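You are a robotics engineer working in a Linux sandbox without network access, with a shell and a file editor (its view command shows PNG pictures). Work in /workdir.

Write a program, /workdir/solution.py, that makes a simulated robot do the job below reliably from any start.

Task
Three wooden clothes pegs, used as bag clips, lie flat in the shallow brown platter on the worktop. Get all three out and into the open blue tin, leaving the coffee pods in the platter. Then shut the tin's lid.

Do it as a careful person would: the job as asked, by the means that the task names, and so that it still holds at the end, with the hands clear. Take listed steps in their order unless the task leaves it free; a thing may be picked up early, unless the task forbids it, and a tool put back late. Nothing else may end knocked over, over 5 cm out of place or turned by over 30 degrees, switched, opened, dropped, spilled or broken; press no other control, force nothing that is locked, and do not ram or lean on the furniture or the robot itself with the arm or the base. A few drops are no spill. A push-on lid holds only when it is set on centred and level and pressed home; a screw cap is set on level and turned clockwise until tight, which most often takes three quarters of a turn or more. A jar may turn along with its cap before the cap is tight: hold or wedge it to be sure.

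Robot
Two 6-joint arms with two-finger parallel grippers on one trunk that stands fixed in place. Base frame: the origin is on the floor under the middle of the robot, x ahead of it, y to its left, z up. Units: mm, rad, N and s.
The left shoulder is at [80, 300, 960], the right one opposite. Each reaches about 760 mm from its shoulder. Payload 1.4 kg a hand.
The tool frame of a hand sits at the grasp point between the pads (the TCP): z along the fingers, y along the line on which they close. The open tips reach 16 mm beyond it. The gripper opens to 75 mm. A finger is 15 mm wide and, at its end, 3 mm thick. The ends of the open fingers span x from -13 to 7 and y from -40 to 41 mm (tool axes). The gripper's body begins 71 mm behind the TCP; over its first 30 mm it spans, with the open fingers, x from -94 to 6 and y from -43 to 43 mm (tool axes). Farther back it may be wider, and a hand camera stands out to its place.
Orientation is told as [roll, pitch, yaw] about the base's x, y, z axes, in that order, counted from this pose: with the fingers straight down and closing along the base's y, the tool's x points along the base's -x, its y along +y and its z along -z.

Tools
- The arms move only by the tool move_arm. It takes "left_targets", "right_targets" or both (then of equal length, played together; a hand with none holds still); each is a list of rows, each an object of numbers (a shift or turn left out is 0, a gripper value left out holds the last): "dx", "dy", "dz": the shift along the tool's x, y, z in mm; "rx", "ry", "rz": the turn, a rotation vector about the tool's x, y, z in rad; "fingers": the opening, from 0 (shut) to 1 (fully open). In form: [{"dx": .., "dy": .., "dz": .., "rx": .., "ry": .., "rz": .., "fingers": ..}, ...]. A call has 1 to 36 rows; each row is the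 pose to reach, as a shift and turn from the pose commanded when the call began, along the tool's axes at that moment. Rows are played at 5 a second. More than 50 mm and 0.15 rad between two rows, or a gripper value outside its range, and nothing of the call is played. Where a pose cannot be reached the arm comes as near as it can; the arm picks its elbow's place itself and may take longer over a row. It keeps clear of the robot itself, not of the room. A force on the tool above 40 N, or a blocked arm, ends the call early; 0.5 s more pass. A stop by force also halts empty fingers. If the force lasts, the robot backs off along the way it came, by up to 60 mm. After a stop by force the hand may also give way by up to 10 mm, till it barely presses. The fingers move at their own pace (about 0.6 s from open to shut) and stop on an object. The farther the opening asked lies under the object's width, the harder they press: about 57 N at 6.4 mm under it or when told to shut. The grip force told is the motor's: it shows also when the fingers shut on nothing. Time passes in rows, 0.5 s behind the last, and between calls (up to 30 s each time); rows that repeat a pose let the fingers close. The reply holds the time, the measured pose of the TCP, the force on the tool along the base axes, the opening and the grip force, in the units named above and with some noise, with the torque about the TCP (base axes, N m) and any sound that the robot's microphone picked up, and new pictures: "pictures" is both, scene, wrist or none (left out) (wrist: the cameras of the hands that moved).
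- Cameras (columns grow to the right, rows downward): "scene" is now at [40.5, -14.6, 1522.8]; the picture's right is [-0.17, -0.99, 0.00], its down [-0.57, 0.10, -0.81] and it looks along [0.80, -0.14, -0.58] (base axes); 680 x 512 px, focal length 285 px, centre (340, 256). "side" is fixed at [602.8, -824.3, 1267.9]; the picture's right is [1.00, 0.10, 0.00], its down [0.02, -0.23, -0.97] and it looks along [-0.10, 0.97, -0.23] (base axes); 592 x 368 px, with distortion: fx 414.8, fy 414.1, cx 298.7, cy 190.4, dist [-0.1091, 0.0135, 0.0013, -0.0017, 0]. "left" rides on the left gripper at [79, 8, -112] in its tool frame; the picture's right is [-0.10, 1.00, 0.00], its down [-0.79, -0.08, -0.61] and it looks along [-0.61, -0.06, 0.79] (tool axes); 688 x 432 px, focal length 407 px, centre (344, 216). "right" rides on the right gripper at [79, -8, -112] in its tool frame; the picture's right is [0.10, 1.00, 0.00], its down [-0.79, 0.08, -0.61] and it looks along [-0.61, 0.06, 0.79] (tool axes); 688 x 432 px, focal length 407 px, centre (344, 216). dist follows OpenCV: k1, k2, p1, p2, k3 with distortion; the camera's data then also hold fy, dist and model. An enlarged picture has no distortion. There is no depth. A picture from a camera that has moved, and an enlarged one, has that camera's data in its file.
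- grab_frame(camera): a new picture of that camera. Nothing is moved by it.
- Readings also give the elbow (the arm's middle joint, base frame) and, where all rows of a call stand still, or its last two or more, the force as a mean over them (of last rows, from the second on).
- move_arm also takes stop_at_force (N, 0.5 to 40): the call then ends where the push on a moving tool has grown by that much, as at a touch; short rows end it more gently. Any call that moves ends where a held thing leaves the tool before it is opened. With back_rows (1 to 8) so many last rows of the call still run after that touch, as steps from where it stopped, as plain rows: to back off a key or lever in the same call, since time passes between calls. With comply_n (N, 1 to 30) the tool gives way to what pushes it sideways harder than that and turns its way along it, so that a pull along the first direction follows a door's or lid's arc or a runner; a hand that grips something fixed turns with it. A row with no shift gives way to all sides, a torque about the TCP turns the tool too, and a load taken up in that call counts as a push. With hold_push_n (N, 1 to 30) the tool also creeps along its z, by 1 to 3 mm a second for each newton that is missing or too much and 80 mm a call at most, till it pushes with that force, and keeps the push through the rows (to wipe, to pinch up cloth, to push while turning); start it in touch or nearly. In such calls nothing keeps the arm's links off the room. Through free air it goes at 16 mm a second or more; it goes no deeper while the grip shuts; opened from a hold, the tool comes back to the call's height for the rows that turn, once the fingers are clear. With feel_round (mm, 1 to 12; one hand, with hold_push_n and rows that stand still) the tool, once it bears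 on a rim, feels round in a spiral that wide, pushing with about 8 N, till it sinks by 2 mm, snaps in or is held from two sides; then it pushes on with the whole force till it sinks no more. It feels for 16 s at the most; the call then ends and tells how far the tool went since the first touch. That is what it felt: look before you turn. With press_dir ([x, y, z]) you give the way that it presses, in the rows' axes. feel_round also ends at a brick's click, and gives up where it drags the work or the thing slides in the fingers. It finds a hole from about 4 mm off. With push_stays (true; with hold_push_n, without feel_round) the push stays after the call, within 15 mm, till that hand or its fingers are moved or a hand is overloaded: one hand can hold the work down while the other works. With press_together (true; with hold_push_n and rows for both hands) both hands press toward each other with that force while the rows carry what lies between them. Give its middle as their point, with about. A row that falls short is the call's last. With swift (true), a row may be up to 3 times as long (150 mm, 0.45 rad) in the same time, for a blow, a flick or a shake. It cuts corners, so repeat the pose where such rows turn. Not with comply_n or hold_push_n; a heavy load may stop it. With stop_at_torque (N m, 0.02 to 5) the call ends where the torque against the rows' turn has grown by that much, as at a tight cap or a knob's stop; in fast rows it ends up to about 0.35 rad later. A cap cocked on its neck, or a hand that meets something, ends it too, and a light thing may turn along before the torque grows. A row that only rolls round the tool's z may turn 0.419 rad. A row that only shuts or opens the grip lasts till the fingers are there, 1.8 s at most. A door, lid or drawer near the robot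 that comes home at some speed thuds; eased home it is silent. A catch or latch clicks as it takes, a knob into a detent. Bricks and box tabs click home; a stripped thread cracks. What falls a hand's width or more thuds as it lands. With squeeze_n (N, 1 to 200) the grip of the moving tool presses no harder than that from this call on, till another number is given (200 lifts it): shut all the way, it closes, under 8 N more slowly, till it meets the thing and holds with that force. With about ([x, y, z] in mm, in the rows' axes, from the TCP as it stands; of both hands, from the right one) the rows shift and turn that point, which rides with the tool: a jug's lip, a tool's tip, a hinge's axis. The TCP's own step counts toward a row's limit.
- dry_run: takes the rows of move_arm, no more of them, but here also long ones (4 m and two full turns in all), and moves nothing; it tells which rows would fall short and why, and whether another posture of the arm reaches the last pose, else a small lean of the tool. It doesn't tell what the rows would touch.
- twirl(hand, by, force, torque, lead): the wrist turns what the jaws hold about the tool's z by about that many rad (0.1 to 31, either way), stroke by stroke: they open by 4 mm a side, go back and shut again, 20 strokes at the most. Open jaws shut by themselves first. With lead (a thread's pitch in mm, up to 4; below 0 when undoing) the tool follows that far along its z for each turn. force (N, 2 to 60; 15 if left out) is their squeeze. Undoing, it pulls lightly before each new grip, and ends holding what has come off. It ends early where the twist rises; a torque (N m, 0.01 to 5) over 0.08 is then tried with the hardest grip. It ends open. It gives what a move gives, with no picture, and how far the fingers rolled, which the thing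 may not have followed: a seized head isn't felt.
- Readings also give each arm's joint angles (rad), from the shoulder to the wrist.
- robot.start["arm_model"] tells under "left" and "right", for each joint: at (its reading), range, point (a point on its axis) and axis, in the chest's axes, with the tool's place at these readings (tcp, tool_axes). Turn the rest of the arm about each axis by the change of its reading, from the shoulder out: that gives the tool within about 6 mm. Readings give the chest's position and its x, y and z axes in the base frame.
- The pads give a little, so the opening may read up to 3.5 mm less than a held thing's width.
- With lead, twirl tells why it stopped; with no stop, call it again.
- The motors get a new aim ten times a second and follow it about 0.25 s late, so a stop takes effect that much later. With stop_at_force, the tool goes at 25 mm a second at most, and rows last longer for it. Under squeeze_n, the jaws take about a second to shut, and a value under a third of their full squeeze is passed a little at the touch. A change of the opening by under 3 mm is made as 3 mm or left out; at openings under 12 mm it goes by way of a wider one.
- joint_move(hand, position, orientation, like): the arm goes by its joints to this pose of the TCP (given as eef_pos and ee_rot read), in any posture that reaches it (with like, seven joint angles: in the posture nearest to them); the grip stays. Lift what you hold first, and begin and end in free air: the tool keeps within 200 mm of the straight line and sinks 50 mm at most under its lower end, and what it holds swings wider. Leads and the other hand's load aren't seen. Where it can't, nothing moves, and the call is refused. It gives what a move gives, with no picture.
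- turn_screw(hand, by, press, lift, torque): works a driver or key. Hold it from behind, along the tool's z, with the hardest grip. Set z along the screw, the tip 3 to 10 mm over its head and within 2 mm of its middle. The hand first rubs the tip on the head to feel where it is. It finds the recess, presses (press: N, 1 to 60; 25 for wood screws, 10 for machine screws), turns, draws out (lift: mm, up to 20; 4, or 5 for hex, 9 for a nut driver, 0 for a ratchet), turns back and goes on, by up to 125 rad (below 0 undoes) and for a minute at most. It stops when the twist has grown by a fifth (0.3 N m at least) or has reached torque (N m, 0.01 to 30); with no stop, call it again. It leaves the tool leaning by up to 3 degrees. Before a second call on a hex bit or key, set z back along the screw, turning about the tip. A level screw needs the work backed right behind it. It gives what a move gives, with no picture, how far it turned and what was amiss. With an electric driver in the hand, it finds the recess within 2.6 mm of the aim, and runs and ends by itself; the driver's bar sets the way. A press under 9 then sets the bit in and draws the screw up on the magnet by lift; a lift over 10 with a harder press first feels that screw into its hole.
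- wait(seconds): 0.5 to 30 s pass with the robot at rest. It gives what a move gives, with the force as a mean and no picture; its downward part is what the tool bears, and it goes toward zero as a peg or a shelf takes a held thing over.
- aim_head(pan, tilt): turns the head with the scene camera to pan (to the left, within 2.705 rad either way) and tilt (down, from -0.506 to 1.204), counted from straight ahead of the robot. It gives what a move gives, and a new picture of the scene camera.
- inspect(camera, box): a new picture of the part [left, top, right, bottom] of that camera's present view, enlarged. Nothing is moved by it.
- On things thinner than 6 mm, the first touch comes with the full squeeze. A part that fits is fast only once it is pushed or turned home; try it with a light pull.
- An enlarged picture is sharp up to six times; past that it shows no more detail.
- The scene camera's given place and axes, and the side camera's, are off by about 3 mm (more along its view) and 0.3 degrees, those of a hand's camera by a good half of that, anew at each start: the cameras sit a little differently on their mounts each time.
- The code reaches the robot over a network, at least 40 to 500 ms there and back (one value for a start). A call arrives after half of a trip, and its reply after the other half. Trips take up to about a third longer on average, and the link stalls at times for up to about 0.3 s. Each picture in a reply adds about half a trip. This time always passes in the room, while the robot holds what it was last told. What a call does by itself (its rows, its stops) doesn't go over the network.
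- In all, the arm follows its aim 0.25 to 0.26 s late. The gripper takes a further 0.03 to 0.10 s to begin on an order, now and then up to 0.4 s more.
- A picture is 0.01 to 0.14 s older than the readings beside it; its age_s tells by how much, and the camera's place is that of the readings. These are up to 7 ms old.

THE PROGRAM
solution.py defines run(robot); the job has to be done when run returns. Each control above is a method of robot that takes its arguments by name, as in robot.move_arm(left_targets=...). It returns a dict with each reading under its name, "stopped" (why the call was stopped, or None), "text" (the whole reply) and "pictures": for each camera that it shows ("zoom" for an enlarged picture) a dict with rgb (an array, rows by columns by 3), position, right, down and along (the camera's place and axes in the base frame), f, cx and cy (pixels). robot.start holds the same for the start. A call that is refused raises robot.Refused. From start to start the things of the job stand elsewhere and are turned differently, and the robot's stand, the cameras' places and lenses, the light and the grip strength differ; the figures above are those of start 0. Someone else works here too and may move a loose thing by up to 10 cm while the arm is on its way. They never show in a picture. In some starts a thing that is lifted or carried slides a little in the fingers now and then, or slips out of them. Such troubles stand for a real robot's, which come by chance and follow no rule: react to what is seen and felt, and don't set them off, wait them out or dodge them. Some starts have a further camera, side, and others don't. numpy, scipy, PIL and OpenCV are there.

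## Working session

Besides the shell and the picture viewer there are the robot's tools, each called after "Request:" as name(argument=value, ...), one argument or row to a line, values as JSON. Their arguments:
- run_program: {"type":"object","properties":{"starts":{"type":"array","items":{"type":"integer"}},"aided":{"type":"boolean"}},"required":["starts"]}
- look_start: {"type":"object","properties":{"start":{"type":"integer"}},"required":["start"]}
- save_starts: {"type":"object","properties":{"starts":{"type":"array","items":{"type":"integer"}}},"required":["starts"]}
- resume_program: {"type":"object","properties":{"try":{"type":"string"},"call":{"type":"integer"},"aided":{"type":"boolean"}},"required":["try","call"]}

Start 0 reads:
time_s: 0.0
left_eef_pos: [397.3, 297.3, 886.0]
left_ee_rot: [-0.005, -0.002, -0.01]
left_force: [-0.6, -0.1, -0.1]
left_wrist_torque: [-0.01, -0.01, -0.02]
left_grip_width: 75.1
left_gripper_force: 0.1
left_joint angles: [0.005, 0.464, 0.0, 1.627, 1.049, 1.566, -0.005]
left_elbow: [198.1, 298.9, 1196.0]
right_eef_pos: [397.7, -301.5, 884.5]
right_ee_rot: [0.002, -0.003, 0.002]
right_force: [-0.1, 1.0, -0.1]
right_wrist_torque: [-0.02, 0.03, 0.01]
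right_grip_width: 75.1
right_gripper_force: 0.0
right_joint angles: [-0.005, 0.468, 0.0, 1.628, 1.044, 1.569, -0.007]
right_elbow: [199.0, -300.9, 1196.1]
chest position: [-0.2, -0.1, 960.0]
chest axes: [[1.0, 0.0, 0.0], [0.0, 1.0, 0.0], [0.0, 0.0, 1.0]]
head pan, tilt: [-0.168, 0.621]
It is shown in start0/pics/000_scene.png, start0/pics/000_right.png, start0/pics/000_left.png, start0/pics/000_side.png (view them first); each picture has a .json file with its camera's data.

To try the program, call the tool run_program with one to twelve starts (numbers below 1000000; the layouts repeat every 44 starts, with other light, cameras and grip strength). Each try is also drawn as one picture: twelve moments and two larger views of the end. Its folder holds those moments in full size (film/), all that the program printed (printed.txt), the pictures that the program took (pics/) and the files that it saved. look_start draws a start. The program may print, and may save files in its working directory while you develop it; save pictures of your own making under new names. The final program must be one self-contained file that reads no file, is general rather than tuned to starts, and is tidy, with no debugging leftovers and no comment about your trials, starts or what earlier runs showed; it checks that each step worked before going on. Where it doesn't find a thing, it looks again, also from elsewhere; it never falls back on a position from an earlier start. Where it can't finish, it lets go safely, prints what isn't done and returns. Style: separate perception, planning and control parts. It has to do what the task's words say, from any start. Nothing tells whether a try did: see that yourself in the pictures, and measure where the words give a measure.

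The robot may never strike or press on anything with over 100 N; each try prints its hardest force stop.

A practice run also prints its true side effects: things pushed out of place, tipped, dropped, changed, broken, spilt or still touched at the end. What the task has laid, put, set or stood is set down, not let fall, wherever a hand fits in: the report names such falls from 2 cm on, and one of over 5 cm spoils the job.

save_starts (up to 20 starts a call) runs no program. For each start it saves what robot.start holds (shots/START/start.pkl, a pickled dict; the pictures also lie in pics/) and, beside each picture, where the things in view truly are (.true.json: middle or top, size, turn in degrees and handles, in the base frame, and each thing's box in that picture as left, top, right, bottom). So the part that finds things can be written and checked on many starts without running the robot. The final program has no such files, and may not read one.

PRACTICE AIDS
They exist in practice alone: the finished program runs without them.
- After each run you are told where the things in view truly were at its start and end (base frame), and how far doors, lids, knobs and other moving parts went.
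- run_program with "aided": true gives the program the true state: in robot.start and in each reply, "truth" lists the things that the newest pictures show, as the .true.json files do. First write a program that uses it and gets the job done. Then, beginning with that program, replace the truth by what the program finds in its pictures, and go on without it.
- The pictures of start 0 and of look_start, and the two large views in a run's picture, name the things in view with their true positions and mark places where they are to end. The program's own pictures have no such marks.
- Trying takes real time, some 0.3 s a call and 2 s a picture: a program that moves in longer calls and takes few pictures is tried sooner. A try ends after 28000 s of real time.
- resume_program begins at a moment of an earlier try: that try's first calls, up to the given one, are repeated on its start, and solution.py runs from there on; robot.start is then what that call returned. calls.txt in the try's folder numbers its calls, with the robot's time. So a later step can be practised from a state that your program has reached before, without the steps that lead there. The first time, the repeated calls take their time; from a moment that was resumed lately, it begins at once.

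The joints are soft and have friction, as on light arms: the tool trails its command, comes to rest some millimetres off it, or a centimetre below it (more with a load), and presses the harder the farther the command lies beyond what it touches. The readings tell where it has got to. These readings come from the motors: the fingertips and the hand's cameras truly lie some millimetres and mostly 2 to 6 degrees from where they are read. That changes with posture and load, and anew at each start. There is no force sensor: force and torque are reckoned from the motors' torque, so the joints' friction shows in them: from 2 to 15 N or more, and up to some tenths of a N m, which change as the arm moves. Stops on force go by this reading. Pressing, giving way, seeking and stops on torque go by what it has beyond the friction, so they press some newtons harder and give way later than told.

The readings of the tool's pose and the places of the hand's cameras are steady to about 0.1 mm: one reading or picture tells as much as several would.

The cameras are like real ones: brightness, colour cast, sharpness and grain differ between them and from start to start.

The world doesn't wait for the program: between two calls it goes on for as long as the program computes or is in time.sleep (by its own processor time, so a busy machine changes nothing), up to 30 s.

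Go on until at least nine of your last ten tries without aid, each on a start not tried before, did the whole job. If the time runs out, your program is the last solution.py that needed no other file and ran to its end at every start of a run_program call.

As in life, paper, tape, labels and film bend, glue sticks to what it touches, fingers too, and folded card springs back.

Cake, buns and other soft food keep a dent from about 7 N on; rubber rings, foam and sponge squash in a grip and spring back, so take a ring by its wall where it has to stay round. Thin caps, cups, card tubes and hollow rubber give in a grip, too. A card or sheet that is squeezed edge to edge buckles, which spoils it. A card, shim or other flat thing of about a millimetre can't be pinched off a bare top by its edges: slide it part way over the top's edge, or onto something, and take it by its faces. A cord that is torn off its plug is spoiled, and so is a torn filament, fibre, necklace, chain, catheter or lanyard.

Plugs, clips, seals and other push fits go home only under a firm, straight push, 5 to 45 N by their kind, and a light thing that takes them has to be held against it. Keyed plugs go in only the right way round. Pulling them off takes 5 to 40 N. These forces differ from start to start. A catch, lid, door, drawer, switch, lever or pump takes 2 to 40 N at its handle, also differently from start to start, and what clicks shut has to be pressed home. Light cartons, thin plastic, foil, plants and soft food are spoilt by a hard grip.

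```bash
cd /workdir; ls -laR . | head -50; cat start0/pics/*.json; nproc; free -g; python3 -V
```

```text
.:
total 16
drwxr-xr-x  4 agent agent 4096 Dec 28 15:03 .
drwxr-xr-x 22 root  root  4096 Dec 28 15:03 ..
drwxr-xr-x  2 agent agent 4096 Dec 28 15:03 pics
drwxr-xr-x  3 agent agent 4096 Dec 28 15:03 start0

./pics:
total 8
drwxr-xr-x 2 agent agent 4096 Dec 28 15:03 .
drwxr-xr-x 4 agent agent 4096 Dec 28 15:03 ..

./start0:
total 12
drwxr-xr-x 3 agent agent 4096 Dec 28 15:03 .
drwxr-xr-x 4 agent agent 4096 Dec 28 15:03 ..
drwxr-xr-x 2 agent agent 4096 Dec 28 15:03 pics

./start0/pics:
total 1640
drwxr-xr-x 2 agent agent   4096 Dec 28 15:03 .
drwxr-xr-x 3 agent agent   4096 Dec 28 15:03 ..
-rw-r--r-- 1 agent agent    197 Jan  1  1970 000_left.json
-rw-r--r-- 1 agent agent 370617 Jan  1  1970 000_left.png
-rw-r--r-- 1 agent agent    195 Jan  1  1970 000_right.json
-rw-r--r-- 1 agent agent 408661 Jan  1  1970 000_right.png
-rw-r--r-- 1 agent agent    194 Jan  1  1970 000_scene.json
-rw-r--r-- 1 agent agent 566963 Jan  1  1970 000_scene.png
-rw-r--r-- 1 agent agent    275 Jan  1  1970 000_side.json
-rw-r--r-- 1 agent agent 299072 Jan  1  1970 000_side.png
{"position": [317.9, 307.2, 999.7], "right": [0.1075, 0.9942, -0.0045], "down": [0.7854, -0.0822, 0.6134], "along": [0.6095, -0.0694, -0.7897], "f": 407.0, "cx": 344.0, "cy": 216.0, "age_s": 0.055}{"position": [319.8, -310.7, 996.5], "right": [-0.0995, 0.9951, 0.0013], "down": [0.7852, 0.0778, 0.6143], "along": [0.6112, 0.0621, -0.7891], "f": 407.0, "cx": 344.0, "cy": 216.0, "age_s": 0.05}{"position": [40.5, -14.6, 1522.8], "right": [-0.1666, -0.986, 0.0], "down": [-0.5746, 0.0971, -0.8126], "along": [0.8013, -0.1354, -0.5828], "f": 284.9, "cx": 340.0, "cy": 256.0, "age_s": 0.03}{"position": [602.8, -824.3, 1267.9], "right":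 [0.9952, 0.0976, 0.0], "down": [0.0222, -0.2261, -0.9738], "along": [-0.0951, 0.9692, -0.2272], "f": 414.8, "cx": 298.7, "cy": 190.4, "fy": 414.1, "dist": [-0.1091, 0.0135, 0.0013, -0.0017, 0], "model": "radial", "age_s": 0.075}2
               total        used        free      shared  buff/cache   available
Mem:               3           0           3           0           0           3
Swap:              0           0           0
Python 3.13.15
```

View /workdir/start0/pics/000_scene.png

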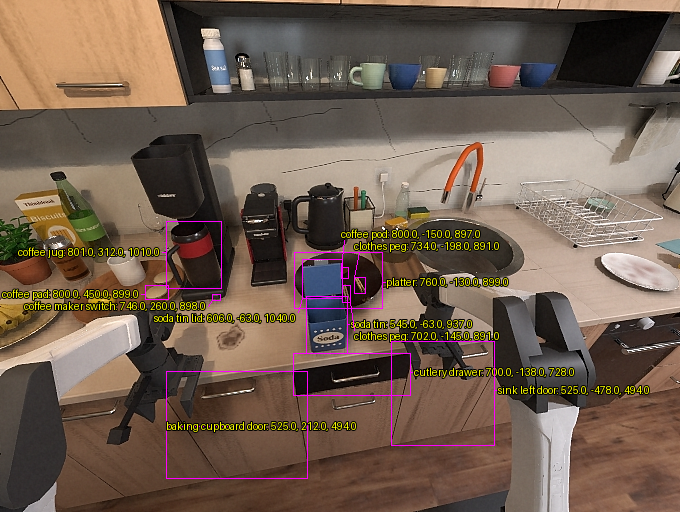

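View /workdir/start0/pics/000_right.png

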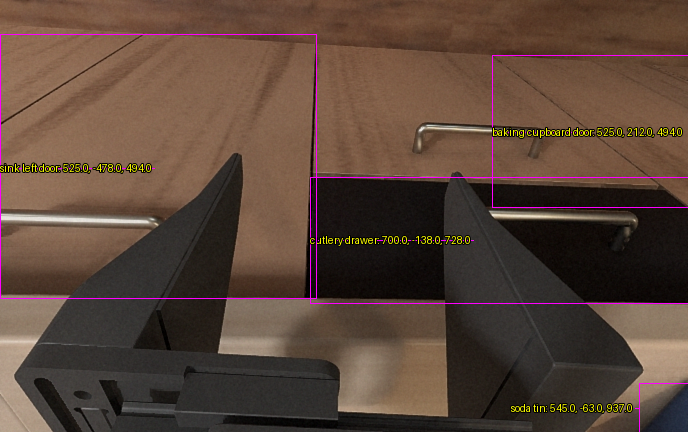

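View /workdir/start0/pics/000_left.png

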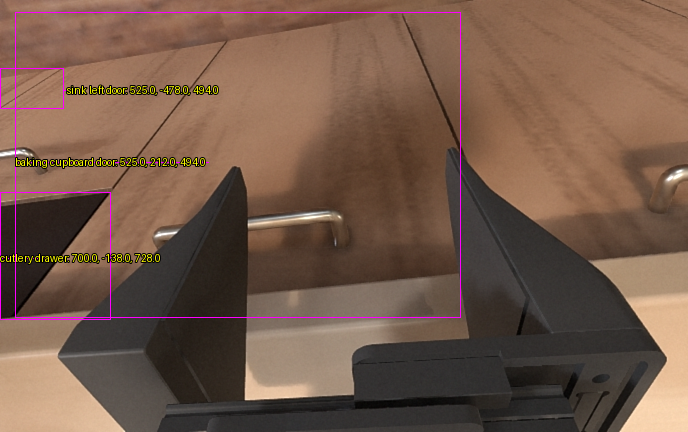

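View /workdir/start0/pics/000_side.png

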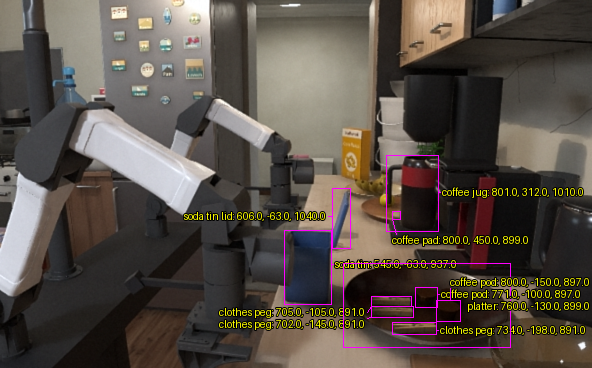

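Request:
save_starts(
  starts=[0,1,2,3,4,5,6,7,8,9,10,11,12,13,14,15,16,17,18,19],
)

```text
shots/0: start.pkl, pics/000_scene.true.json, pics/000_right.true.json, pics/000_left.true.json, pics/000_side.true.json
shots/1: start.pkl, pics/000_scene.true.json, pics/000_right.true.json, pics/000_left.true.json, pics/000_side.true.json
shots/2: start.pkl, pics/000_scene.true.json, pics/000_right.true.json, pics/000_left.true.json, pics/000_side.true.json
shots/3: start.pkl, pics/000_scene.true.json, pics/000_right.true.json, pics/000_left.true.json, pics/000_side.true.json
shots/4: start.pkl, pics/000_scene.true.json, pics/000_right.true.json, pics/000_left.true.json, pics/000_side.true.json
shots/5: start.pkl, pics/000_scene.true.json, pics/000_right.true.json, pics/000_left.true.json, pics/000_side.true.json
shots/6: start.pkl, pics/000_scene.true.json, pics/000_right.true.json, pics/000_left.true.json, pics/000_side.true.json
shots/7: start.pkl, pics/000_scene.true.json, pics/000_right.true.json, pics/000_left.true.json, pics/000_side.true.json
shots/8: start.pkl, pics/000_scene.true.json, pics/000_right.true.json, pics/000_left.true.json, pics/000_side.true.json
shots/9: start.pkl, pics/000_scene.true.json, pics/000_right.true.json, pics/000_left.true.json, pics/000_side.true.json
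shots/10: start.pkl, pics/000_scene.true.json, pics/000_right.true.json, pics/000_left.true.json, pics/000_side.true.json
shots/11: start.pkl, pics/000_scene.true.json, pics/000_right.true.json, pics/000_left.true.json, pics/000_side.true.json
shots/12: start.pkl, pics/000_scene.true.json, pics/000_right.true.json, pics/000_left.true.json, pics/000_side.true.json
shots/13: start.pkl, pics/000_scene.true.json, pics/000_right.true.json, pics/000_left.true.json, pics/000_side.true.json
shots/14: start.pkl, pics/000_scene.true.json, pics/000_right.true.json, pics/000_left.true.json, pics/000_side.true.json
shots/15: start.pkl, pics/000_scene.true.json, pics/000_right.true.json, pics/000_left.true.json, pics/000_side.true.json
shots/16: start.pkl, pics/000_scene.true.json, pics/000_right.true.json, pics/000_left.true.json, pics/000_side.true.json
shots/17: start.pkl, pics/000_scene.true.json, pics/000_right.true.json, pics/000_left.true.json, pics/000_side.true.json
shots/18: start.pkl, pics/000_scene.true.json, pics/000_right.true.json, pics/000_left.true.json, pics/000_side.true.json
shots/19: start.pkl, pics/000_scene.true.json, pics/000_right.true.json, pics/000_left.true.json, pics/000_side.true.json
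```

```bash
cd /workdir; ls -R shots | head -40; cat shots/0/pics/*scene*.true.json
```

```text
shots:
0
1
10
11
12
13
14
15
16
17
18
19
2
3
4
5
6
7
8
9

shots/0:
pics
start.pkl

shots/0/pics:
000_left.json
000_left.png
000_left.true.json
000_right.json
000_right.png
000_right.true.json
000_scene.json
000_scene.png
000_scene.true.json
000_side.json
000_side.png
000_side.true.json

{"time_s": 0.0, "things": [{"name": "clothes peg", "centre": [705.0, -105.0, 891.0], "size": [72.0, 12.0, 10.0], "yaw": 0.0, "tilt": 0, "foot_top_z": [886.0, 896.0]}, {"name": "soda tin", "centre": [545.0, -63.0, 937.0], "size": [95.0, 85.0, 115.0], "yaw": -90.0, "tilt": 0, "foot_top_z": [880.0, 995.0], "box": [306, 296, 347, 353]}, {"name": "clothes peg", "centre": [702.0, -145.0, 891.0], "size": [72.0, 12.0, 10.0], "yaw": 0.0, "tilt": 0, "foot_top_z": [886.0, 896.0], "box": [342, 285, 350, 302]}, {"name": "clothes peg", "centre": [734.0, -198.0, 891.0], "size": [72.0, 12.0, 10.0], "yaw": 8.0, "tilt": 0, "foot_top_z": [886.0, 896.0], "box": [354, 277, 365, 293]}, {"name": "soda tin lid", "centre": [606.0, -63.0, 1040.0], "handles": [[619.0, -64.0, 1089.0]], "moves": "turns", "axis": [0.01, 1.0, 0.0], "pivot": [590.0, -63.0, 996.0], "now": 105.0, "shut_open": [0.0, 105.0], "box": [302, 259, 342, 298]}, {"name": "coffee maker switch", "centre": [746.0, 260.0, 898.0], "handles": [[743.0, 260.0, 897.0]], "moves": "turns", "axis": [0.0, 1.0, 0.0], "pivot": [747.0, 260.0, 898.0], "now": -10.0, "shut_open": [-10.0, 10.0], "box": [212, 294, 220, 300]}, {"name": "cutlery drawer", "centre": [700.0, -138.0, 728.0], "handles": [[488.0, -138.0, 760.0]], "moves": "slides", "axis": [-1.0, 0.0, 0.0], "now": 0.0, "shut_open": [0.0, 368.0], "box": [293, 353, 410, 395]}, {"name": "platter", "centre": [760.0, -130.0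, 899.0], "size": [290.0, 290.0, 38.0], "yaw": 0.0, "tilt": 0, "foot_top_z": [880.0, 918.0], "box": [294, 252, 382, 308]}, {"name": "baking cupboard door", "centre": [525.0, 212.0, 494.0], "handles": [[488.0, 212.0, 780.0]], "moves": "turns", "axis": [0.0, 0.0, 1.0], "pivot": [517.0, 43.0, 150.0], "now": 0.0, "shut_open": [0.0, 105.0], "box": [166, 371, 307, 478]}, {"name": "coffee pod", "centre": [771.0, -100.0, 897.0], "size": [40.0, 40.0, 23.0], "yaw": 0.0, "tilt": 0, "foot_top_z": [886.0, 909.0]}, {"name": "coffee pod", "centre": [800.0, -150.0, 897.0], "size": [40.0, 40.0, 23.0], "yaw": 0.0, "tilt": 0, "foot_top_z": [886.0, 909.0], "box": [341, 267, 348, 278]}, {"name": "coffee pad", "centre": [800.0, 450.0, 899.0], "size": [62.0, 62.0, 18.0], "yaw": 0.0, "tilt": 0, "foot_top_z": [890.0, 908.0], "box": [145, 285, 168, 299]}, {"name": "coffee jug", "centre": [801.0, 312.0, 1010.0], "size": [149.0, 95.0, 190.0], "yaw": 150.0, "tilt": 0, "foot_top_z": [915.0, 1105.0], "box": [166, 221, 221, 288]}, {"name": "sink left door", "centre": [525.0, -478.0, 494.0], "handles": [[488.0, -478.0, 780.0]], "moves": "turns", "axis": [0.0, 0.0, -1.0], "pivot": [517.0, -318.0, 150.0], "now": 0.0, "shut_open": [0.0, 105.0], "box": [391, 341, 494, 445]}]}
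```

Request:
save_starts(
  starts=[20,21,22,23,24,25,26,27,28,29,30,31],
)

```text
shots/20: start.pkl, pics/000_scene.true.json, pics/000_right.true.json, pics/000_left.true.json, pics/000_side.true.json
shots/21: start.pkl, pics/000_scene.true.json, pics/000_right.true.json, pics/000_left.true.json, pics/000_side.true.json
shots/22: start.pkl, pics/000_scene.true.json, pics/000_right.true.json, pics/000_left.true.json, pics/000_side.true.json
shots/23: start.pkl, pics/000_scene.true.json, pics/000_right.true.json, pics/000_left.true.json, pics/000_side.true.json
shots/24: start.pkl, pics/000_scene.true.json, pics/000_right.true.json, pics/000_left.true.json, pics/000_side.true.json
shots/25: start.pkl, pics/000_scene.true.json, pics/000_right.true.json, pics/000_left.true.json, pics/000_side.true.json
shots/26: start.pkl, pics/000_scene.true.json, pics/000_right.true.json, pics/000_left.true.json, pics/000_side.true.json
shots/27: start.pkl, pics/000_scene.true.json, pics/000_right.true.json, pics/000_left.true.json, pics/000_side.true.json
shots/28: start.pkl, pics/000_scene.true.json, pics/000_right.true.json, pics/000_left.true.json, pics/000_side.true.json
shots/29: start.pkl, pics/000_scene.true.json, pics/000_right.true.json, pics/000_left.true.json, pics/000_side.true.json
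shots/30: start.pkl, pics/000_scene.true.json, pics/000_right.true.json, pics/000_left.true.json, pics/000_side.true.json
shots/31: start.pkl, pics/000_scene.true.json, pics/000_right.true.json, pics/000_left.true.json, pics/000_side.true.json
```

```bash
cd /workdir; cat > summ.py <<'E'
import json,pickle,glob,os,sys
for s in sorted(int(x) for x in os.listdir('shots')):
    st=pickle.load(open(f'shots/{s}/start.pkl','rb'))
    T={}
    for f in glob.glob(f'shots/{s}/pics/*.true.json'):
        for t in json.load(open(f))['things']:
            T[(t['name'],tuple(t['centre']))]=t
    print('==',s,list(st['pictures']),st['left_eef_pos'],st['right_eef_pos'],st['head pan, tilt'],st['chest position'], st['pictures']['scene']['rgb'].shape, st['pictures']['scene']['f'],st['pictures']['right']['rgb'].shape, st['pictures']['right']['f'])
    for k in sorted(T):
        t=T[k]
        if any(w in k[0] for w in ['peg','tin','platter','pod']):
            print('   ',k[0],t['centre'],t.get('size'),t.get('yaw'),t.get('foot_top_z'),t.get('pivot',''),t.get('axis',''),t.get('now',''))
E
python3 summ.py | head -150; python3 -c "
import pickle
st=pickle.load(open('/workdir/shots/0/start.pkl','rb'))
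for k,v in st.items():
    if k!='pictures': print(k,':',v)
print({k:{a:b for a,b in v.items() if a!='rgb'} for k,v in st['pictures'].items()})
"
```

```text
== 0 ['scene', 'right', 'left', 'side'] [397.3, 297.3, 886.0] [397.7, -301.5, 884.5] [-0.168, 0.621] [-0.2, -0.1, 960.0] (512, 680, 3) 284.9 (432, 688, 3) 407.0
    clothes peg [702.0, -145.0, 891.0] [72.0, 12.0, 10.0] 0.0 [886.0, 896.0]   
    clothes peg [705.0, -105.0, 891.0] [72.0, 12.0, 10.0] 0.0 [886.0, 896.0]   
    clothes peg [734.0, -198.0, 891.0] [72.0, 12.0, 10.0] 8.0 [886.0, 896.0]   
    coffee pod [771.0, -100.0, 897.0] [40.0, 40.0, 23.0] 0.0 [886.0, 909.0]   
    coffee pod [800.0, -150.0, 897.0] [40.0, 40.0, 23.0] 0.0 [886.0, 909.0]   
    platter [760.0, -130.0, 899.0] [290.0, 290.0, 38.0] 0.0 [880.0, 918.0]   
    soda tin [545.0, -63.0, 937.0] [95.0, 85.0, 115.0] -90.0 [880.0, 995.0]   
    soda tin lid [606.0, -63.0, 1040.0] None None None [590.0, -63.0, 996.0] [0.01, 1.0, 0.0] 105.0
== 1 ['scene', 'right', 'left', 'side'] [306.4, 301.2, 884.7] [303.1, -297.6, 884.4] [-0.239, 0.972] [-0.0, -0.0, 959.9] (512, 680, 3) 274.1 (432, 688, 3) 407.0
    clothes peg [602.0, -45.0, 891.0] [72.0, 12.0, 10.0] 0.0 [886.0, 896.0]   
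    clothes peg [605.0, -5.0, 891.0] [72.0, 12.0, 10.0] 0.0 [886.0, 896.0]   
    clothes peg [634.0, -98.0, 891.0] [72.0, 12.0, 10.0] 8.0 [886.0, 896.0]   
    platter [660.0, -30.0, 899.0] [290.0, 290.0, 38.0] 0.0 [880.0, 918.0]   
    soda tin [437.0, 30.0, 937.0] [95.0, 85.0, 115.0] -142.0 [880.0, 995.0]   
    soda tin lid [475.0, -18.0, 1040.0] None None None [465.0, -5.0, 996.0] [0.78, 0.62, 0.0] 105.0
== 2 ['scene', 'right', 'left', 'side'] [292.7, 378.4, 884.7] [305.1, -299.1, 884.6] [0.211, 0.78] [-0.1, -0.1, 960.1] (512, 680, 3) 311.2 (432, 688, 3) 407.0
    clothes peg [552.0, 5.0, 891.0] [72.0, 12.0, 10.0] 0.0 [886.0, 896.0]   
    clothes peg [555.0, 45.0, 891.0] [72.0, 12.0, 10.0] 0.0 [886.0, 896.0]   
    clothes peg [584.0, -48.0, 891.0] [72.0, 12.0, 10.0] 8.0 [886.0, 896.0]   
    platter [610.0, 20.0, 899.0] [290.0, 290.0, 38.0] 0.0 [880.0, 918.0]   
    soda tin [385.0, 235.0, 937.0] [95.0, 85.0, 115.0] 37.0 [880.0, 995.0]   
    soda tin lid [350.0, 282.0, 1041.0] None None None [358.0, 271.0, 996.0] [-0.8, -0.6, 0.0] 102.5
== 3 ['scene', 'right', 'left', 'side'] [301.8, 300.0, 887.8] [306.5, -300.4, 884.7] [0.166, 0.766] [0.0, -0.2, 959.9] (512, 680, 3) 337.6 (432, 688, 3) 407.0
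    clothes peg [602.0, -95.0, 891.0] [72.0, 12.0, 10.0] 0.0 [886.0, 896.0]   
    clothes peg [605.0, -55.0, 891.0] [72.0, 12.0, 10.0] 0.0 [886.0, 896.0]   
    clothes peg [634.0, -148.0, 891.0] [72.0, 12.0, 10.0] 8.0 [886.0, 896.0]   
    coffee pod [671.0, -50.0, 897.0] [40.0, 40.0, 23.0] 0.0 [886.0, 909.0]   
    coffee pod [700.0, -100.0, 897.0] [40.0, 40.0, 23.0] 0.0 [886.0, 909.0]   
    platter [660.0, -80.0, 899.0] [290.0, 290.0, 38.0] 0.0 [880.0, 918.0]   
    soda tin [467.0, 142.0, 937.0] [95.0, 85.0, 115.0] -48.0 [880.0, 995.0]   
    soda tin lid [512.0, 182.0, 1040.0] None None None [501.0, 172.0, 996.0] [-0.67, 0.75, 0.0] 105.0
== 4 ['scene', 'right', 'left', 'side'] [302.6, 300.1, 891.3] [307.1, -300.5, 884.4] [-0.105, 0.904] [-0.0, -0.1, 959.8] (512, 680, 3) 322.7 (432, 688, 3) 407.0
    clothes peg [602.0, -45.0, 891.0] [72.0, 12.0, 10.0] 0.0 [886.0, 896.0]   
    clothes peg [605.0, -5.0, 891.0] [72.0, 12.0, 10.0] 0.0 [886.0, 896.0]   
    clothes peg [634.0, -98.0, 891.0] [72.0, 12.0, 10.0] 8.0 [886.0, 896.0]   
    platter [660.0, -30.0, 899.0] [290.0, 290.0, 38.0] 0.0 [880.0, 918.0]   
    soda tin [425.0, 73.0, 937.0] [95.0, 85.0, 115.0] -133.0 [880.0, 995.0]   
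    soda tin lid [470.0, 32.0, 1040.0] None None None [458.0, 42.0, 996.0] [0.68, 0.73, 0.0] 105.0
== 5 ['scene', 'right', 'left', 'side'] [306.4, 301.5, 884.9] [302.8, -301.3, 884.5] [-0.246, 0.759] [-0.2, 0.1, 959.8] (512, 680, 3) 345.5 (432, 688, 3) 407.0
    clothes peg [602.0, -145.0, 891.0] [72.0, 12.0, 10.0] 0.0 [886.0, 896.0]   
    clothes peg [605.0, -105.0, 891.0] [72.0, 12.0, 10.0] 0.0 [886.0, 896.0]   
    clothes peg [634.0, -198.0, 891.0] [72.0, 12.0, 10.0] 8.0 [886.0, 896.0]   
    coffee pod [671.0, -100.0, 897.0] [40.0, 40.0, 23.0] 0.0 [886.0, 909.0]   
    coffee pod [700.0, -150.0, 897.0] [40.0, 40.0, 23.0] 0.0 [886.0, 909.0]   
    platter [660.0, -130.0, 899.0] [290.0, 290.0, 38.0] 0.0 [880.0, 918.0]   
    soda tin [429.0, -113.0, 937.0] [95.0, 85.0, 115.0] 140.0 [880.0, 995.0]   
    soda tin lid [390.0, -160.0, 1040.0] None None None [400.0, -148.0, 996.0] [0.77, -0.64, 0.0] 105.0
== 6 ['scene', 'right', 'left', 'side'] [306.0, 299.4, 885.9] [307.7, -298.4, 884.7] [0.353, 0.749] [-0.0, 0.0, 959.9] (512, 680, 3) 259.9 (432, 688, 3) 407.0
    clothes peg [602.0, -45.0, 891.0] [72.0, 12.0, 10.0] 0.0 [886.0, 896.0]   
    clothes peg [605.0, -5.0, 891.0] [72.0, 12.0, 10.0] 0.0 [886.0, 896.0]   
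    clothes peg [634.0, -98.0, 891.0] [72.0, 12.0, 10.0] 8.0 [886.0, 896.0]   
    platter [660.0, -30.0, 899.0] [290.0, 290.0, 38.0] 0.0 [880.0, 918.0]   
    soda tin [422.0, 102.0, 937.0] [95.0, 85.0, 115.0] -171.0 [880.0, 995.0]   
    soda tin lid [432.0, 42.0, 1040.0] None None None [429.0, 58.0, 996.0] [0.99, 0.16, 0.0] 105.0
== 7 ['scene', 'right', 'left', 'side'] [305.9, 299.9, 884.7] [302.5, -300.5, 884.5] [0.101, 0.81] [-0.0, -0.1, 959.9] (512, 680, 3) 316.3 (432, 688, 3) 407.0
    clothes peg [602.0, -45.0, 891.0] [72.0, 12.0, 10.0] 0.0 [886.0, 896.0]   
    clothes peg [605.0, -5.0, 891.0] [72.0, 12.0, 10.0] 0.0 [886.0, 896.0]   
    clothes peg [634.0, -98.0, 891.0] [72.0, 12.0, 10.0] 8.0 [886.0, 896.0]   
    platter [660.0, -30.0, 899.0] [290.0, 290.0, 38.0] 0.0 [880.0, 918.0]   
    soda tin [427.0, 126.0, 937.0] [95.0, 85.0, 115.0] -167.0 [880.0, 995.0]   
    soda tin lid [441.0, 67.0, 1040.0] None None None [437.0, 82.0, 996.0] [0.97, 0.22, 0.0] 105.0
== 8 ['scene', 'right', 'left', 'side'] [397.2, 301.5, 884.8] [396.6, -300.6, 884.2] [-0.265, 0.66] [0.1, -0.0, 960.2] (512, 680, 3) 279.9 (432, 688, 3) 407.0
    clothes peg [752.0, 5.0, 891.0] [72.0, 12.0, 10.0] 0.0 [886.0, 896.0]   
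    clothes peg [755.0, 45.0, 891.0] [72.0, 12.0, 10.0] 0.0 [886.0, 896.0]   
    clothes peg [784.0, -48.0, 891.0] [72.0, 12.0, 10.0] 8.0 [886.0, 896.0]   
    soda tin [591.0, 23.0, 937.0] [95.0, 85.0, 115.0] 71.0 [880.0, 995.0]   
    soda tin lid [534.0, 43.0, 1040.0] None None None [549.0, 38.0, 996.0] [-0.33, -0.94, 0.0] 105.0
== 9 ['scene', 'right', 'left', 'side'] [306.6, 300.8, 884.2] [306.5, -297.6, 884.2] [-0.084, 0.915] [0.1, -0.1, 959.8] (512, 680, 3) 348.1 (432, 688, 3) 407.0
    clothes peg [602.0, -145.0, 891.0] [72.0, 12.0, 10.0] 0.0 [886.0, 896.0]   
    clothes peg [605.0, -105.0, 891.0] [72.0, 12.0, 10.0] 0.0 [886.0, 896.0]   
    clothes peg [634.0, -198.0, 891.0] [72.0, 12.0, 10.0] 8.0 [886.0, 896.0]   
    coffee pod [671.0, -100.0, 897.0] [40.0, 40.0, 23.0] 0.0 [886.0, 909.0]   
    coffee pod [700.0, -150.0, 897.0] [40.0, 40.0, 23.0] 0.0 [886.0, 909.0]   
    platter [660.0, -130.0, 899.0] [290.0, 290.0, 38.0] 0.0 [880.0, 918.0]   
    soda tin [457.0, 84.0, 937.0] [95.0, 85.0, 115.0] 0.0 [880.0, 995.0]   
    soda tin lid [457.0, 145.0, 1040.0] None None None [457.0, 129.0, 996.0] [-1.0, 0.01, 0.0] 105.0
== 10 ['scene', 'right', 'left', 'side'] [295.0, 376.2, 884.4] [307.5, -302.0, 883.7] [0.276, 0.944] [-0.0, 0.1, 959.9] (512, 680, 3) 336.3 (432, 688, 3) 407.0
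    clothes peg [602.0, 5.0, 891.0] [72.0, 12.0, 10.0] 0.0 [886.0, 896.0]   
    clothes peg [605.0, 45.0, 891.0] [72.0, 12.0, 10.0] 0.0 [886.0, 896.0]   
    clothes peg [634.0, -48.0, 891.0] [72.0, 12.0, 10.0] 8.0 [886.0, 896.0]   
    soda tin [433.0, 262.0, 937.0] [95.0, 85.0, 115.0] 3.0 [880.0, 995.0]   
    soda tin lid [430.0, 323.0, 1040.0] None None None [431.0, 307.0, 996.0] [-1.0, -0.05, 0.0] 105.0
== 11 ['scene', 'right', 'left', 'side'] [293.1, 378.1, 885.5] [305.7, -299.4, 884.6] [0.354, 1.059] [-0.0, 0.0, 960.1] (512, 680, 3) 261.8 (432, 688, 3) 407.0
    clothes peg [602.0, 55.0, 891.0] [72.0, 12.0, 10.0] 0.0 [886.0, 896.0]   
    clothes peg [605.0, 95.0, 891.0] [72.0, 12.0, 10.0] 0.0 [886.0, 896.0]   
    clothes peg [634.0, 2.0, 891.0] [72.0, 12.0, 10.0] 8.0 [886.0, 896.0]   
    soda tin [419.0, 227.0, 937.0] [95.0, 85.0, 115.0] 75.0 [880.0, 995.0]   
    soda tin lid [360.0, 242.0, 1040.0] None None None [375.0, 238.0, 996.0] [-0.25, -0.97, 0.0] 105.0
== 12 ['scene', 'right', 'left', 'side'] [299.2, 243.9, 885.4] [306.8, -300.2, 885.0] [0.312, 0.85] [-0.1, -0.1, 960.1] (512, 680, 3) 303.4 (432, 688, 3) 407.0
    clothes peg [602.0, -45.0, 891.0] [72.0, 12.0, 10.0] 0.0 [886.0, 896.0]   
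    clothes peg [605.0, -5.0, 891.0] [72.0, 12.0, 10.0] 0.0 [886.0, 896.0]   
    clothes peg [634.0, -98.0, 891.0] [72.0, 12.0, 10.0] 8.0 [886.0, 896.0]   
    coffee pod [671.0, 0.0, 897.0] [40.0, 40.0, 23.0] 0.0 [886.0, 909.0]   
    platter [660.0, -30.0, 899.0] [290.0, 290.0, 38.0] 0.0 [880.0, 918.0]   
    soda tin [459.0, 224.0, 937.0] [95.0, 85.0, 115.0] -4.0 [880.0, 995.0]   
    soda tin lid [463.0, 285.0, 1040.0] None None None [462.0, 269.0, 996.0] [-1.0, 0.07, 0.0] 105.0
== 13 ['scene', 'right', 'left', 'side'] [399.0, 299.4, 885.4] [397.1, -302.6, 884.3] [-0.005, 0.869] [0.1, 0.0, 960.0] (512, 680, 3) 277.3 (432, 688, 3) 407.0
    clothes peg [802.0, -145.0, 891.0] [72.0, 12.0, 10.0] 0.0 [886.0, 896.0]   
    clothes peg [805.0, -105.0, 891.0] [72.0, 12.0, 10.0] 0.0 [886.0, 896.0]   
    clothes peg [834.0, -198.0, 891.0] [72.0, 12.0, 10.0] 8.0 [886.0, 896.0]   
    soda tin [629.0, 82.0, 937.0] [95.0, 85.0, 115.0] -133.0 [880.0, 995.0]   
    soda tin lid [673.0, 40.0, 1040.0] None None None [662.0, 51.0, 996.0] [0.68, 0.73, 0.0] 105.0
== 14 ['scene', 'right', 'left', 'side'] [303.0, 300.1, 888.9] [303.1, -301.7, 884.5] [0.103, 0.794] [-0.1, 0.2, 960.0] (512, 680, 3) 290.6 (432, 688, 3) 407.0
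    clothes peg [602.0, -45.0, 891.0] [72.0, 12.0, 10.0] 0.0 [886.0, 896.0]   
    clothes peg [605.0, -5.0, 891.0] [72.0, 12.0, 10.0] 0.0 [886.0, 896.0]   
    clothes peg [634.0, -98.0, 891.0] [72.0, 12.0, 10.0] 8.0 [886.0, 896.0]   
    platter [660.0, -30.0, 899.0] [290.0, 290.0, 38.0] 0.0 [880.0, 918.0]   
    soda tin [499.0, 178.0, 937.0] [95.0, 85.0, 115.0] 86.0 [880.0, 995.0]   
    soda tin lid [438.0, 182.0, 1040.0] None None None [454.0, 181.0, 996.0] [-0.07, -1.0, 0.0] 105.0
== 15 ['scene', 'right', 'left', 'side'] [306.7, 300.3, 884.6] [305.1, -299.9, 884.3] [0.084, 0.768] [0.0, -0.0, 960.1] (512, 680, 3) 292.6 (432, 688, 3) 407.0
    clothes peg [602.0, -45.0, 891.0] [72.0, 12.0, 10.0] 0.0 [886.0, 896.0]   
    clothes peg [605.0, -5.0, 891.0] [72.0, 12.0, 10.0] 0.0 [886.0, 896.0]   
    clothes peg [634.0, -98.0, 891.0] [72.0, 12.0, 10.0] 8.0 [886.0, 896.0]   
    platter [660.0, -30.0, 899.0] [290.0, 290.0, 38.0] 0.0 [880.0, 918.0]   
    soda tin [455.0, 190.0, 937.0] [95.0, 85.0, 115.0] 9.0 [880.0, 995.0]   
    soda tin lid [446.0, 250.0, 1040.0] None None None [448.0, 234.0, 996.0] [-0.99, -0.15, 0.0] 105.0
== 16 ['scene', 'right', 'left', 'side'] [397.7, 299.7, 885.1] [394.4, -303.0, 884.5] [-0.401, 0.86] [0.0, -0.0, 960.0] (512, 680, 3) 253.5 (432, 688, 3) 407.0
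    clothes peg [702.0, -145.0, 891.0] [72.0, 12.0, 10.0] 0.0 [886.0, 896.0]   
    clothes peg [705.0, -105.0, 891.0] [72.0, 12.0, 10.0] 0.0 [886.0, 896.0]   
    clothes peg [734.0, -198.0, 891.0] [72.0, 12.0, 10.0] 8.0 [886.0, 896.0]   
    coffee pod [771.0, -100.0, 897.0] [40.0, 40.0, 23.0] 0.0 [886.0, 909.0]   
    coffee pod [800.0, -150.0, 897.0] [40.0, 40.0, 23.0] 0.0 [886.0, 909.0]   
    platter [760.0, -130.0, 899.0] [290.0, 290.0, 38.0] 0.0 [880.0, 918.0]   
    soda tin [532.0, -82.0, 937.0] [95.0, 85.0, 115.0] 9.0 [880.0, 995.0]   
    soda tin lid [522.0, -22.0, 1040.0] None None None [525.0, -38.0, 996.0] [-0.99, -0.16, 0.0] 105.0
== 17 ['scene', 'right', 'left', 'side'] [399.4, 300.3, 885.2] [396.8, -301.2, 883.7] [-0.058, 0.731] [0.2, -0.1, 959.9] (512, 680, 3) 272.9 (432, 688, 3) 407.0
    clothes peg [702.0, -145.0, 891.0] [72.0, 12.0, 10.0] 0.0 [886.0, 896.0]   
    clothes peg [705.0, -105.0, 891.0] [72.0, 12.0, 10.0] 0.0 [886.0, 896.0]   
    clothes peg [734.0, -198.0, 891.0] [72.0, 12.0, 10.0] 8.0 [886.0, 896.0]   
    coffee pod [771.0, -100.0, 897.0] [40.0, 40.0, 23.0] 0.0 [886.0, 909.0]   
    coffee pod [800.0, -150.0, 897.0] [40.0, 40.0, 23.0] 0.0 [886.0, 909.0]   
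    platter [760.0, -130.0, 899.0] [290.0, 290.0, 38.0] 0.0 [880.0, 918.0]   
    soda tin [539.0, 110.0, 937.0] [95.0, 85.0, 115.0] 32.0 [880.0, 995.0]   
    soda tin lid [507.0, 162.0, 1040.0] None None None [515.0, 148.0, 996.0] [-0.85, -0.52, 0.0] 105.0
== 18 ['scene', 'right', 'left', 'side'] [290.1, 377.4, 888.0] [306.4, -300.5, 884.7] [0.136, 0.764] [0.1, -0.2, 960.1] (512, 680, 3) 324.6 (432, 688, 3) 407.0
    clothes peg [602.0, 55.0, 891.0] [72.0, 12.0, 10.0] 0.0 [886.0, 896.0]   
    clothes peg [605.0, 95.0, 891.0] [72.0, 12.0, 10.0] 0.0 [886.0, 896.0]   
    clothes peg [634.0, 2.0, 891.0] [72.0, 12.0, 10.0] 8.0 [886.0, 896.0]   
    soda tin [440.0, 205.0, 937.0] [95.0, 85.0, 115.0] 107.0 [880.0, 995.0]   
    soda tin lid [382.0, 187.0, 1040.0] None None None [397.0, 192.0, 996.0] [0.29, -0.96, 0.0] 105.0
== 19 ['scene', 'right', 'left', 'side'] [307.3, 300.7, 885.6] [307.0, -300.5, 884.4] [-0.019, 0.923] [0.1, -0.2, 959.9] (512, 680, 3) 305.8 (432, 688, 3) 407.0
    clothes peg [602.0, -45.0, 891.0] [72.0, 12.0, 10.0] 0.0 [886.0, 896.0]   
    clothes peg [605.0, -5.0, 891.0] [72.0, 12.0, 10.0] 0.0 [886.0, 896.0]   
    clothes peg [634.0, -98.0, 891.0] [72.0, 12.0, 10.0] 8.0 [886.0, 896.0]   
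    platter [660.0, -30.0, 899.0] [290.0, 290.0, 38.0] 0.0 [880.0, 918.0]   
    soda tin [436.0, 158.0, 937.0] [95.0, 85.0, 115.0] -139.0 [880.0, 995.0]   
    soda tin lid [476.0, 112.0, 1040.0] None None None [465.0, 124.0, 996.0] [0.76, 0.65, 0.0] 105.0
== 20 ['scene', 'right', 'left', 'side'] [307.1, 300.2, 885.2] [307.0, -300.2, 884.3] [0.164, 0.937] [0.1, -0.1, 960.0] (512, 680, 3) 307.0 (432, 688, 3) 407.0
    clothes peg [602.0, -45.0, 891.0] [72.0, 12.0, 10.0] 0.0 [886.0, 896.0]   
stopped : None
text : time_s: 0.0
left_eef_pos: [397.3, 297.3, 886.0]
left_ee_rot: [-0.005, -0.002, -0.01]
left_force: [-0.6, -0.1, -0.1]
left_wrist_torque: [-0.01, -0.01, -0.02]
left_grip_width: 75.1
left_gripper_force: 0.1
left_joint angles: [0.005, 0.464, 0.0, 1.627, 1.049, 1.566, -0.005]
left_elbow: [198.1, 298.9, 1196.0]
right_eef_pos: [397.7, -301.5, 884.5]
right_ee_rot: [0.002, -0.003, 0.002]
right_force: [-0.1, 1.0, -0.1]
right_wrist_torque: [-0.02, 0.03, 0.01]
right_grip_width: 75.1
right_gripper_force: 0.0
right_joint angles: [-0.005, 0.468, 0.0, 1.628, 1.044, 1.569, -0.007]
right_elbow: [199.0, -300.9, 1196.1]
chest position: [-0.2, -0.1, 960.0]
chest axes: [[1.0, 0.0, 0.0], [0.0, 1.0, 0.0], [0.0, 0.0, 1.0]]
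head pan, tilt: [-0.168, 0.621]
time_s : 0.0
left_eef_pos : [397.3, 297.3, 886.0]
left_ee_rot : [-0.005, -0.002, -0.01]
left_force : [-0.6, -0.1, -0.1]
left_wrist_torque : [-0.01, -0.01, -0.02]
left_grip_width : 75.1
left_gripper_force : 0.1
left_joint angles : [0.005, 0.464, 0.0, 1.627, 1.049, 1.566, -0.005]
left_elbow : [198.1, 298.9, 1196.0]
right_eef_pos : [397.7, -301.5, 884.5]
right_ee_rot : [0.002, -0.003, 0.002]
right_force : [-0.1, 1.0, -0.1]
right_wrist_torque : [-0.02, 0.03, 0.01]
right_grip_width : 75.1
right_gripper_force : 0.0
right_joint angles : [-0.005, 0.468, 0.0, 1.628, 1.044, 1.569, -0.007]
right_elbow : [199.0, -300.9, 1196.1]
chest position : [-0.2, -0.1, 960.0]
chest axes : [[1.0, 0.0, 0.0], [0.0, 1.0, 0.0], [0.0, 0.0, 1.0]]
head pan, tilt : [-0.168, 0.621]
arm_model : {'left': {'at': [0.00576, 0.46496, 0.0, 1.62577, 1.04929, 1.56591, -0.00489], 'range': [[-2.58309, 3.01942], [-1.53589, 2.05949], [0.0, 0.0], [0.03491, 3.05433], [-1.53589, 1.53589], [0.03491, 3.10669], [-2.05949, 2.05949]], 'point': [[60.0, 300.0, -40.9], [80.0, 299.9, 0.0], [80.0, 299.9, 0.0], [198.4, 299.2, 236.0], [440.8, 297.8, 166.3], [480.4, 297.6, 92.4], [441.0, 297.6, 57.0]], 'axis': [[0.0, 0.0, -1.0], [0.0058, 1.0, 0.0], [0.0, 0.0, 0.0], [0.0058, 1.0, 0.0], [0.0058, 1.0, 0.0], [1.0, -0.0058, 0.0015], [-0.0015, 0.0049, 1.0]], 'slides': [False, False, False, False, False, False, False], 'tcp': [397.2, 297.4, -74.0], 'tool_axes': [[-0.9999, 0.0106, -0.0015], [0.0106, 0.9999, -0.0049], [0.0015, -0.0049, -1.0]]}, 'right': {'at': [-0.00471, 0.4674, 0.0, 1.62804, 1.04301, 1.56957, -0.00628], 'range': [[-2.58309, 3.01942], [-1.53589, 2.05949], [0.0, 0.0], [0.03491, 3.05433], [-1.53589, 1.53589], [0.03491, 3.10669], [-2.05949, 2.05949]], 'point': [[60.0, -300.0, -40.9], [80.0, -300.1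, 0.0], [80.0, -300.1, 0.0], [199.0, -300.6, 235.7], [441.1, -301.7, 164.9], [480.8, -302.0, 91.0], [441.4, -301.7, 55.6]], 'axis': [[0.0, 0.0, 1.0], [0.0046, 1.0, 0.0], [0.0, 0.0, 0.0], [0.0046, 1.0, 0.0], [0.0046, 1.0, 0.0], [-1.0, 0.0046, -0.0032], [0.0032, 0.0013, -1.0]], 'slides': [False, False, False, False, False, False, False], 'tcp': [397.8, -301.6, -75.6], 'tool_axes': [[-1.0, -0.0016, -0.0032], [-0.0016, 1.0, 0.0013], [0.0032, 0.0013, -1.0]]}}
{'scene': {'position': array([  40.5,  -14.6, 1522.8]), 'right': array([-0.1666, -0.986 ,  0.    ]), 'down': array([-0.5746,  0.0971, -0.8126]), 'along': array([ 0.8013, -0.1354, -0.5828]), 'f': 284.9, 'cx': 340.0, 'cy': 256.0, 'age_s': 0.03}, 'right': {'position': array([ 319.8, -310.7,  996.5]), 'right': array([-0.0995,  0.9951,  0.0013]), 'down': array([0.7852, 0.0778, 0.6143]), 'along': array([ 0.6112,  0.0621, -0.7891]), 'f': 407.0, 'cx': 344.0, 'cy': 216.0, 'age_s': 0.05}, 'left': {'position': array([317.9, 307.2, 999.7]), 'right': array([ 0.1075,  0.9942, -0.0045]), 'down': array([ 0.7854, -0.0822,  0.6134]), 'along': array([ 0.6095, -0.0694, -0.7897]), 'f': 407.0, 'cx': 344.0, 'cy': 216.0, 'age_s': 0.055}, 'side': {'position': array([ 602.8, -824.3, 1267.9]), 'right': array([0.9952, 0.0976, 0.    ]), 'down': array([ 0.0222, -0.2261, -0.9738]), 'along': array([-0.0951,  0.9692, -0.2272]), 'f': 414.8, 'cx': 298.7, 'cy': 190.4, 'fy': 414.1, 'dist': array([-0.1091,  0.0135,  0.0013, -0.0017,  0.    ]), 'model': 'radial', 'age_s': 0.075}}
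```

```bash
cd /workdir; cat > summ.py <<'E'
import json,pickle,glob,os,sys
for s in sorted(int(x) for x in os.listdir('shots')):
    st=pickle.load(open(f'shots/{s}/start.pkl','rb'))
    T={}
    for f in glob.glob(f'shots/{s}/pics/*.true.json'):
        for t in json.load(open(f))['things']:
            T[(t['name'],tuple(t['centre']))]=t
    pegs=[T[k] for k in sorted(T) if 'peg' in k[0]]
    tin=[T[k] for k in T if k[0]=='soda tin']
    lid=[T[k] for k in T if k[0]=='soda tin lid']
    print(s,'side' in st['pictures'],'L',[round(x) for x in st['left_eef_pos']],'R',[round(x) for x in st['right_eef_pos']],'peg',[(p['centre'][:2],p['yaw']) for p in pegs][:1],len(pegs),'tin',[(p['centre'],p['yaw']) for p in tin],[l['now'] for l in lid])
E
python3 summ.py; python3 -c "
from PIL import Image
for k in range(2):
    W=Image.new('RGB',(680*3,512*2))
    for i in range(6):
        W.paste(Image.open(f'/workdir/shots/{k*6+i+1}/pics/000_scene.png'),(680*(i%3),512*(i//3)))
    W.save(f'/tmp/m{k}.png')
"
```

```text
0 True L [397, 297, 886] R [398, -302, 884] peg [([702.0, -145.0], 0.0)] 3 tin [([545.0, -63.0, 937.0], -90.0)] [105.0]
1 True L [306, 301, 885] R [303, -298, 884] peg [([602.0, -45.0], 0.0)] 3 tin [([437.0, 30.0, 937.0], -142.0)] [105.0]
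2 True L [293, 378, 885] R [305, -299, 885] peg [([552.0, 5.0], 0.0)] 3 tin [([385.0, 235.0, 937.0], 37.0)] [102.5]
3 True L [302, 300, 888] R [306, -300, 885] peg [([602.0, -95.0], 0.0)] 3 tin [([467.0, 142.0, 937.0], -48.0)] [105.0]
4 True L [303, 300, 891] R [307, -300, 884] peg [([602.0, -45.0], 0.0)] 3 tin [([425.0, 73.0, 937.0], -133.0)] [105.0]
5 True L [306, 302, 885] R [303, -301, 884] peg [([602.0, -145.0], 0.0)] 3 tin [([429.0, -113.0, 937.0], 140.0)] [105.0]
6 True L [306, 299, 886] R [308, -298, 885] peg [([602.0, -45.0], 0.0)] 3 tin [([422.0, 102.0, 937.0], -171.0)] [105.0]
7 True L [306, 300, 885] R [302, -300, 884] peg [([602.0, -45.0], 0.0)] 3 tin [([427.0, 126.0, 937.0], -167.0)] [105.0]
8 True L [397, 302, 885] R [397, -301, 884] peg [([752.0, 5.0], 0.0)] 3 tin [([591.0, 23.0, 937.0], 71.0)] [105.0]
9 True L [307, 301, 884] R [306, -298, 884] peg [([602.0, -145.0], 0.0)] 3 tin [([457.0, 84.0, 937.0], 0.0)] [105.0]
10 True L [295, 376, 884] R [308, -302, 884] peg [([602.0, 5.0], 0.0)] 3 tin [([433.0, 262.0, 937.0], 3.0)] [105.0]
11 True L [293, 378, 886] R [306, -299, 885] peg [([602.0, 55.0], 0.0)] 3 tin [([419.0, 227.0, 937.0], 75.0)] [105.0]
12 True L [299, 244, 885] R [307, -300, 885] peg [([602.0, -45.0], 0.0)] 3 tin [([459.0, 224.0, 937.0], -4.0)] [105.0]
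13 True L [399, 299, 885] R [397, -303, 884] peg [([802.0, -145.0], 0.0)] 3 tin [([629.0, 82.0, 937.0], -133.0)] [105.0]
14 True L [303, 300, 889] R [303, -302, 884] peg [([602.0, -45.0], 0.0)] 3 tin [([499.0, 178.0, 937.0], 86.0)] [105.0]
15 True L [307, 300, 885] R [305, -300, 884] peg [([602.0, -45.0], 0.0)] 3 tin [([455.0, 190.0, 937.0], 9.0)] [105.0]
16 True L [398, 300, 885] R [394, -303, 884] peg [([702.0, -145.0], 0.0)] 3 tin [([532.0, -82.0, 937.0], 9.0)] [105.0]
17 True L [399, 300, 885] R [397, -301, 884] peg [([702.0, -145.0], 0.0)] 3 tin [([539.0, 110.0, 937.0], 32.0)] [105.0]
18 True L [290, 377, 888] R [306, -300, 885] peg [([602.0, 55.0], 0.0)] 3 tin [([440.0, 205.0, 937.0], 107.0)] [105.0]
19 True L [307, 301, 886] R [307, -300, 884] peg [([602.0, -45.0], 0.0)] 3 tin [([436.0, 158.0, 937.0], -139.0)] [105.0]
20 True L [307, 300, 885] R [307, -300, 884] peg [([602.0, -45.0], 0.0)] 3 tin [([426.0, 102.0, 937.0], -151.0)] [105.0]
21 True L [302, 300, 889] R [305, -298, 884] peg [([602.0, -95.0], 0.0)] 3 tin [([429.0, 164.0, 937.0], 39.0)] [105.0]
22 True L [399, 301, 884] R [397, -300, 884] peg [([752.0, 5.0], 0.0)] 3 tin [([575.0, 40.0, 937.0], 108.0)] [105.0]
23 True L [306, 301, 886] R [307, -300, 884] peg [([602.0, -45.0], 0.0)] 3 tin [([478.0, 200.0, 937.0], 124.0)] [105.0]
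24 True L [307, 302, 887] R [307, -300, 884] peg [([602.0, 55.0], 0.0)] 3 tin [([422.0, 72.0, 937.0], 17.0)] [105.0]
25 True L [307, 298, 885] R [307, -300, 885] peg [([602.0, -45.0], 0.0)] 3 tin [([451.0, 208.0, 937.0], -97.0)] [105.0]
26 True L [306, 300, 885] R [307, -302, 885] peg [([602.0, -45.0], 0.0)] 3 tin [([439.0, 173.0, 937.0], 60.0)] [105.0]
27 True L [397, 299, 886] R [307, -298, 885] peg [([662.0, -376.0], -37.0)] 3 tin [([587.0, -156.0, 937.0], -126.0)] [105.0]
28 True L [307, 301, 885] R [308, -300, 885] peg [([602.0, -245.0], 0.0)] 3 tin [([458.0, -10.0, 937.0], 145.0)] [105.0]
29 True L [291, 378, 884] R [306, -300, 884] peg [([602.0, -45.0], 0.0)] 3 tin [([447.0, 230.0, 937.0], 14.0)] [105.0]
30 True L [306, 301, 886] R [306, -298, 884] peg [([602.0, -45.0], 0.0)] 3 tin [([424.0, 36.0, 937.0], -1.0)] [105.0]
31 True L [308, 300, 885] R [308, -300, 885] peg [([602.0, 55.0], 0.0)] 3 tin [([416.0, 133.0, 937.0], -93.0)] [105.0]
```

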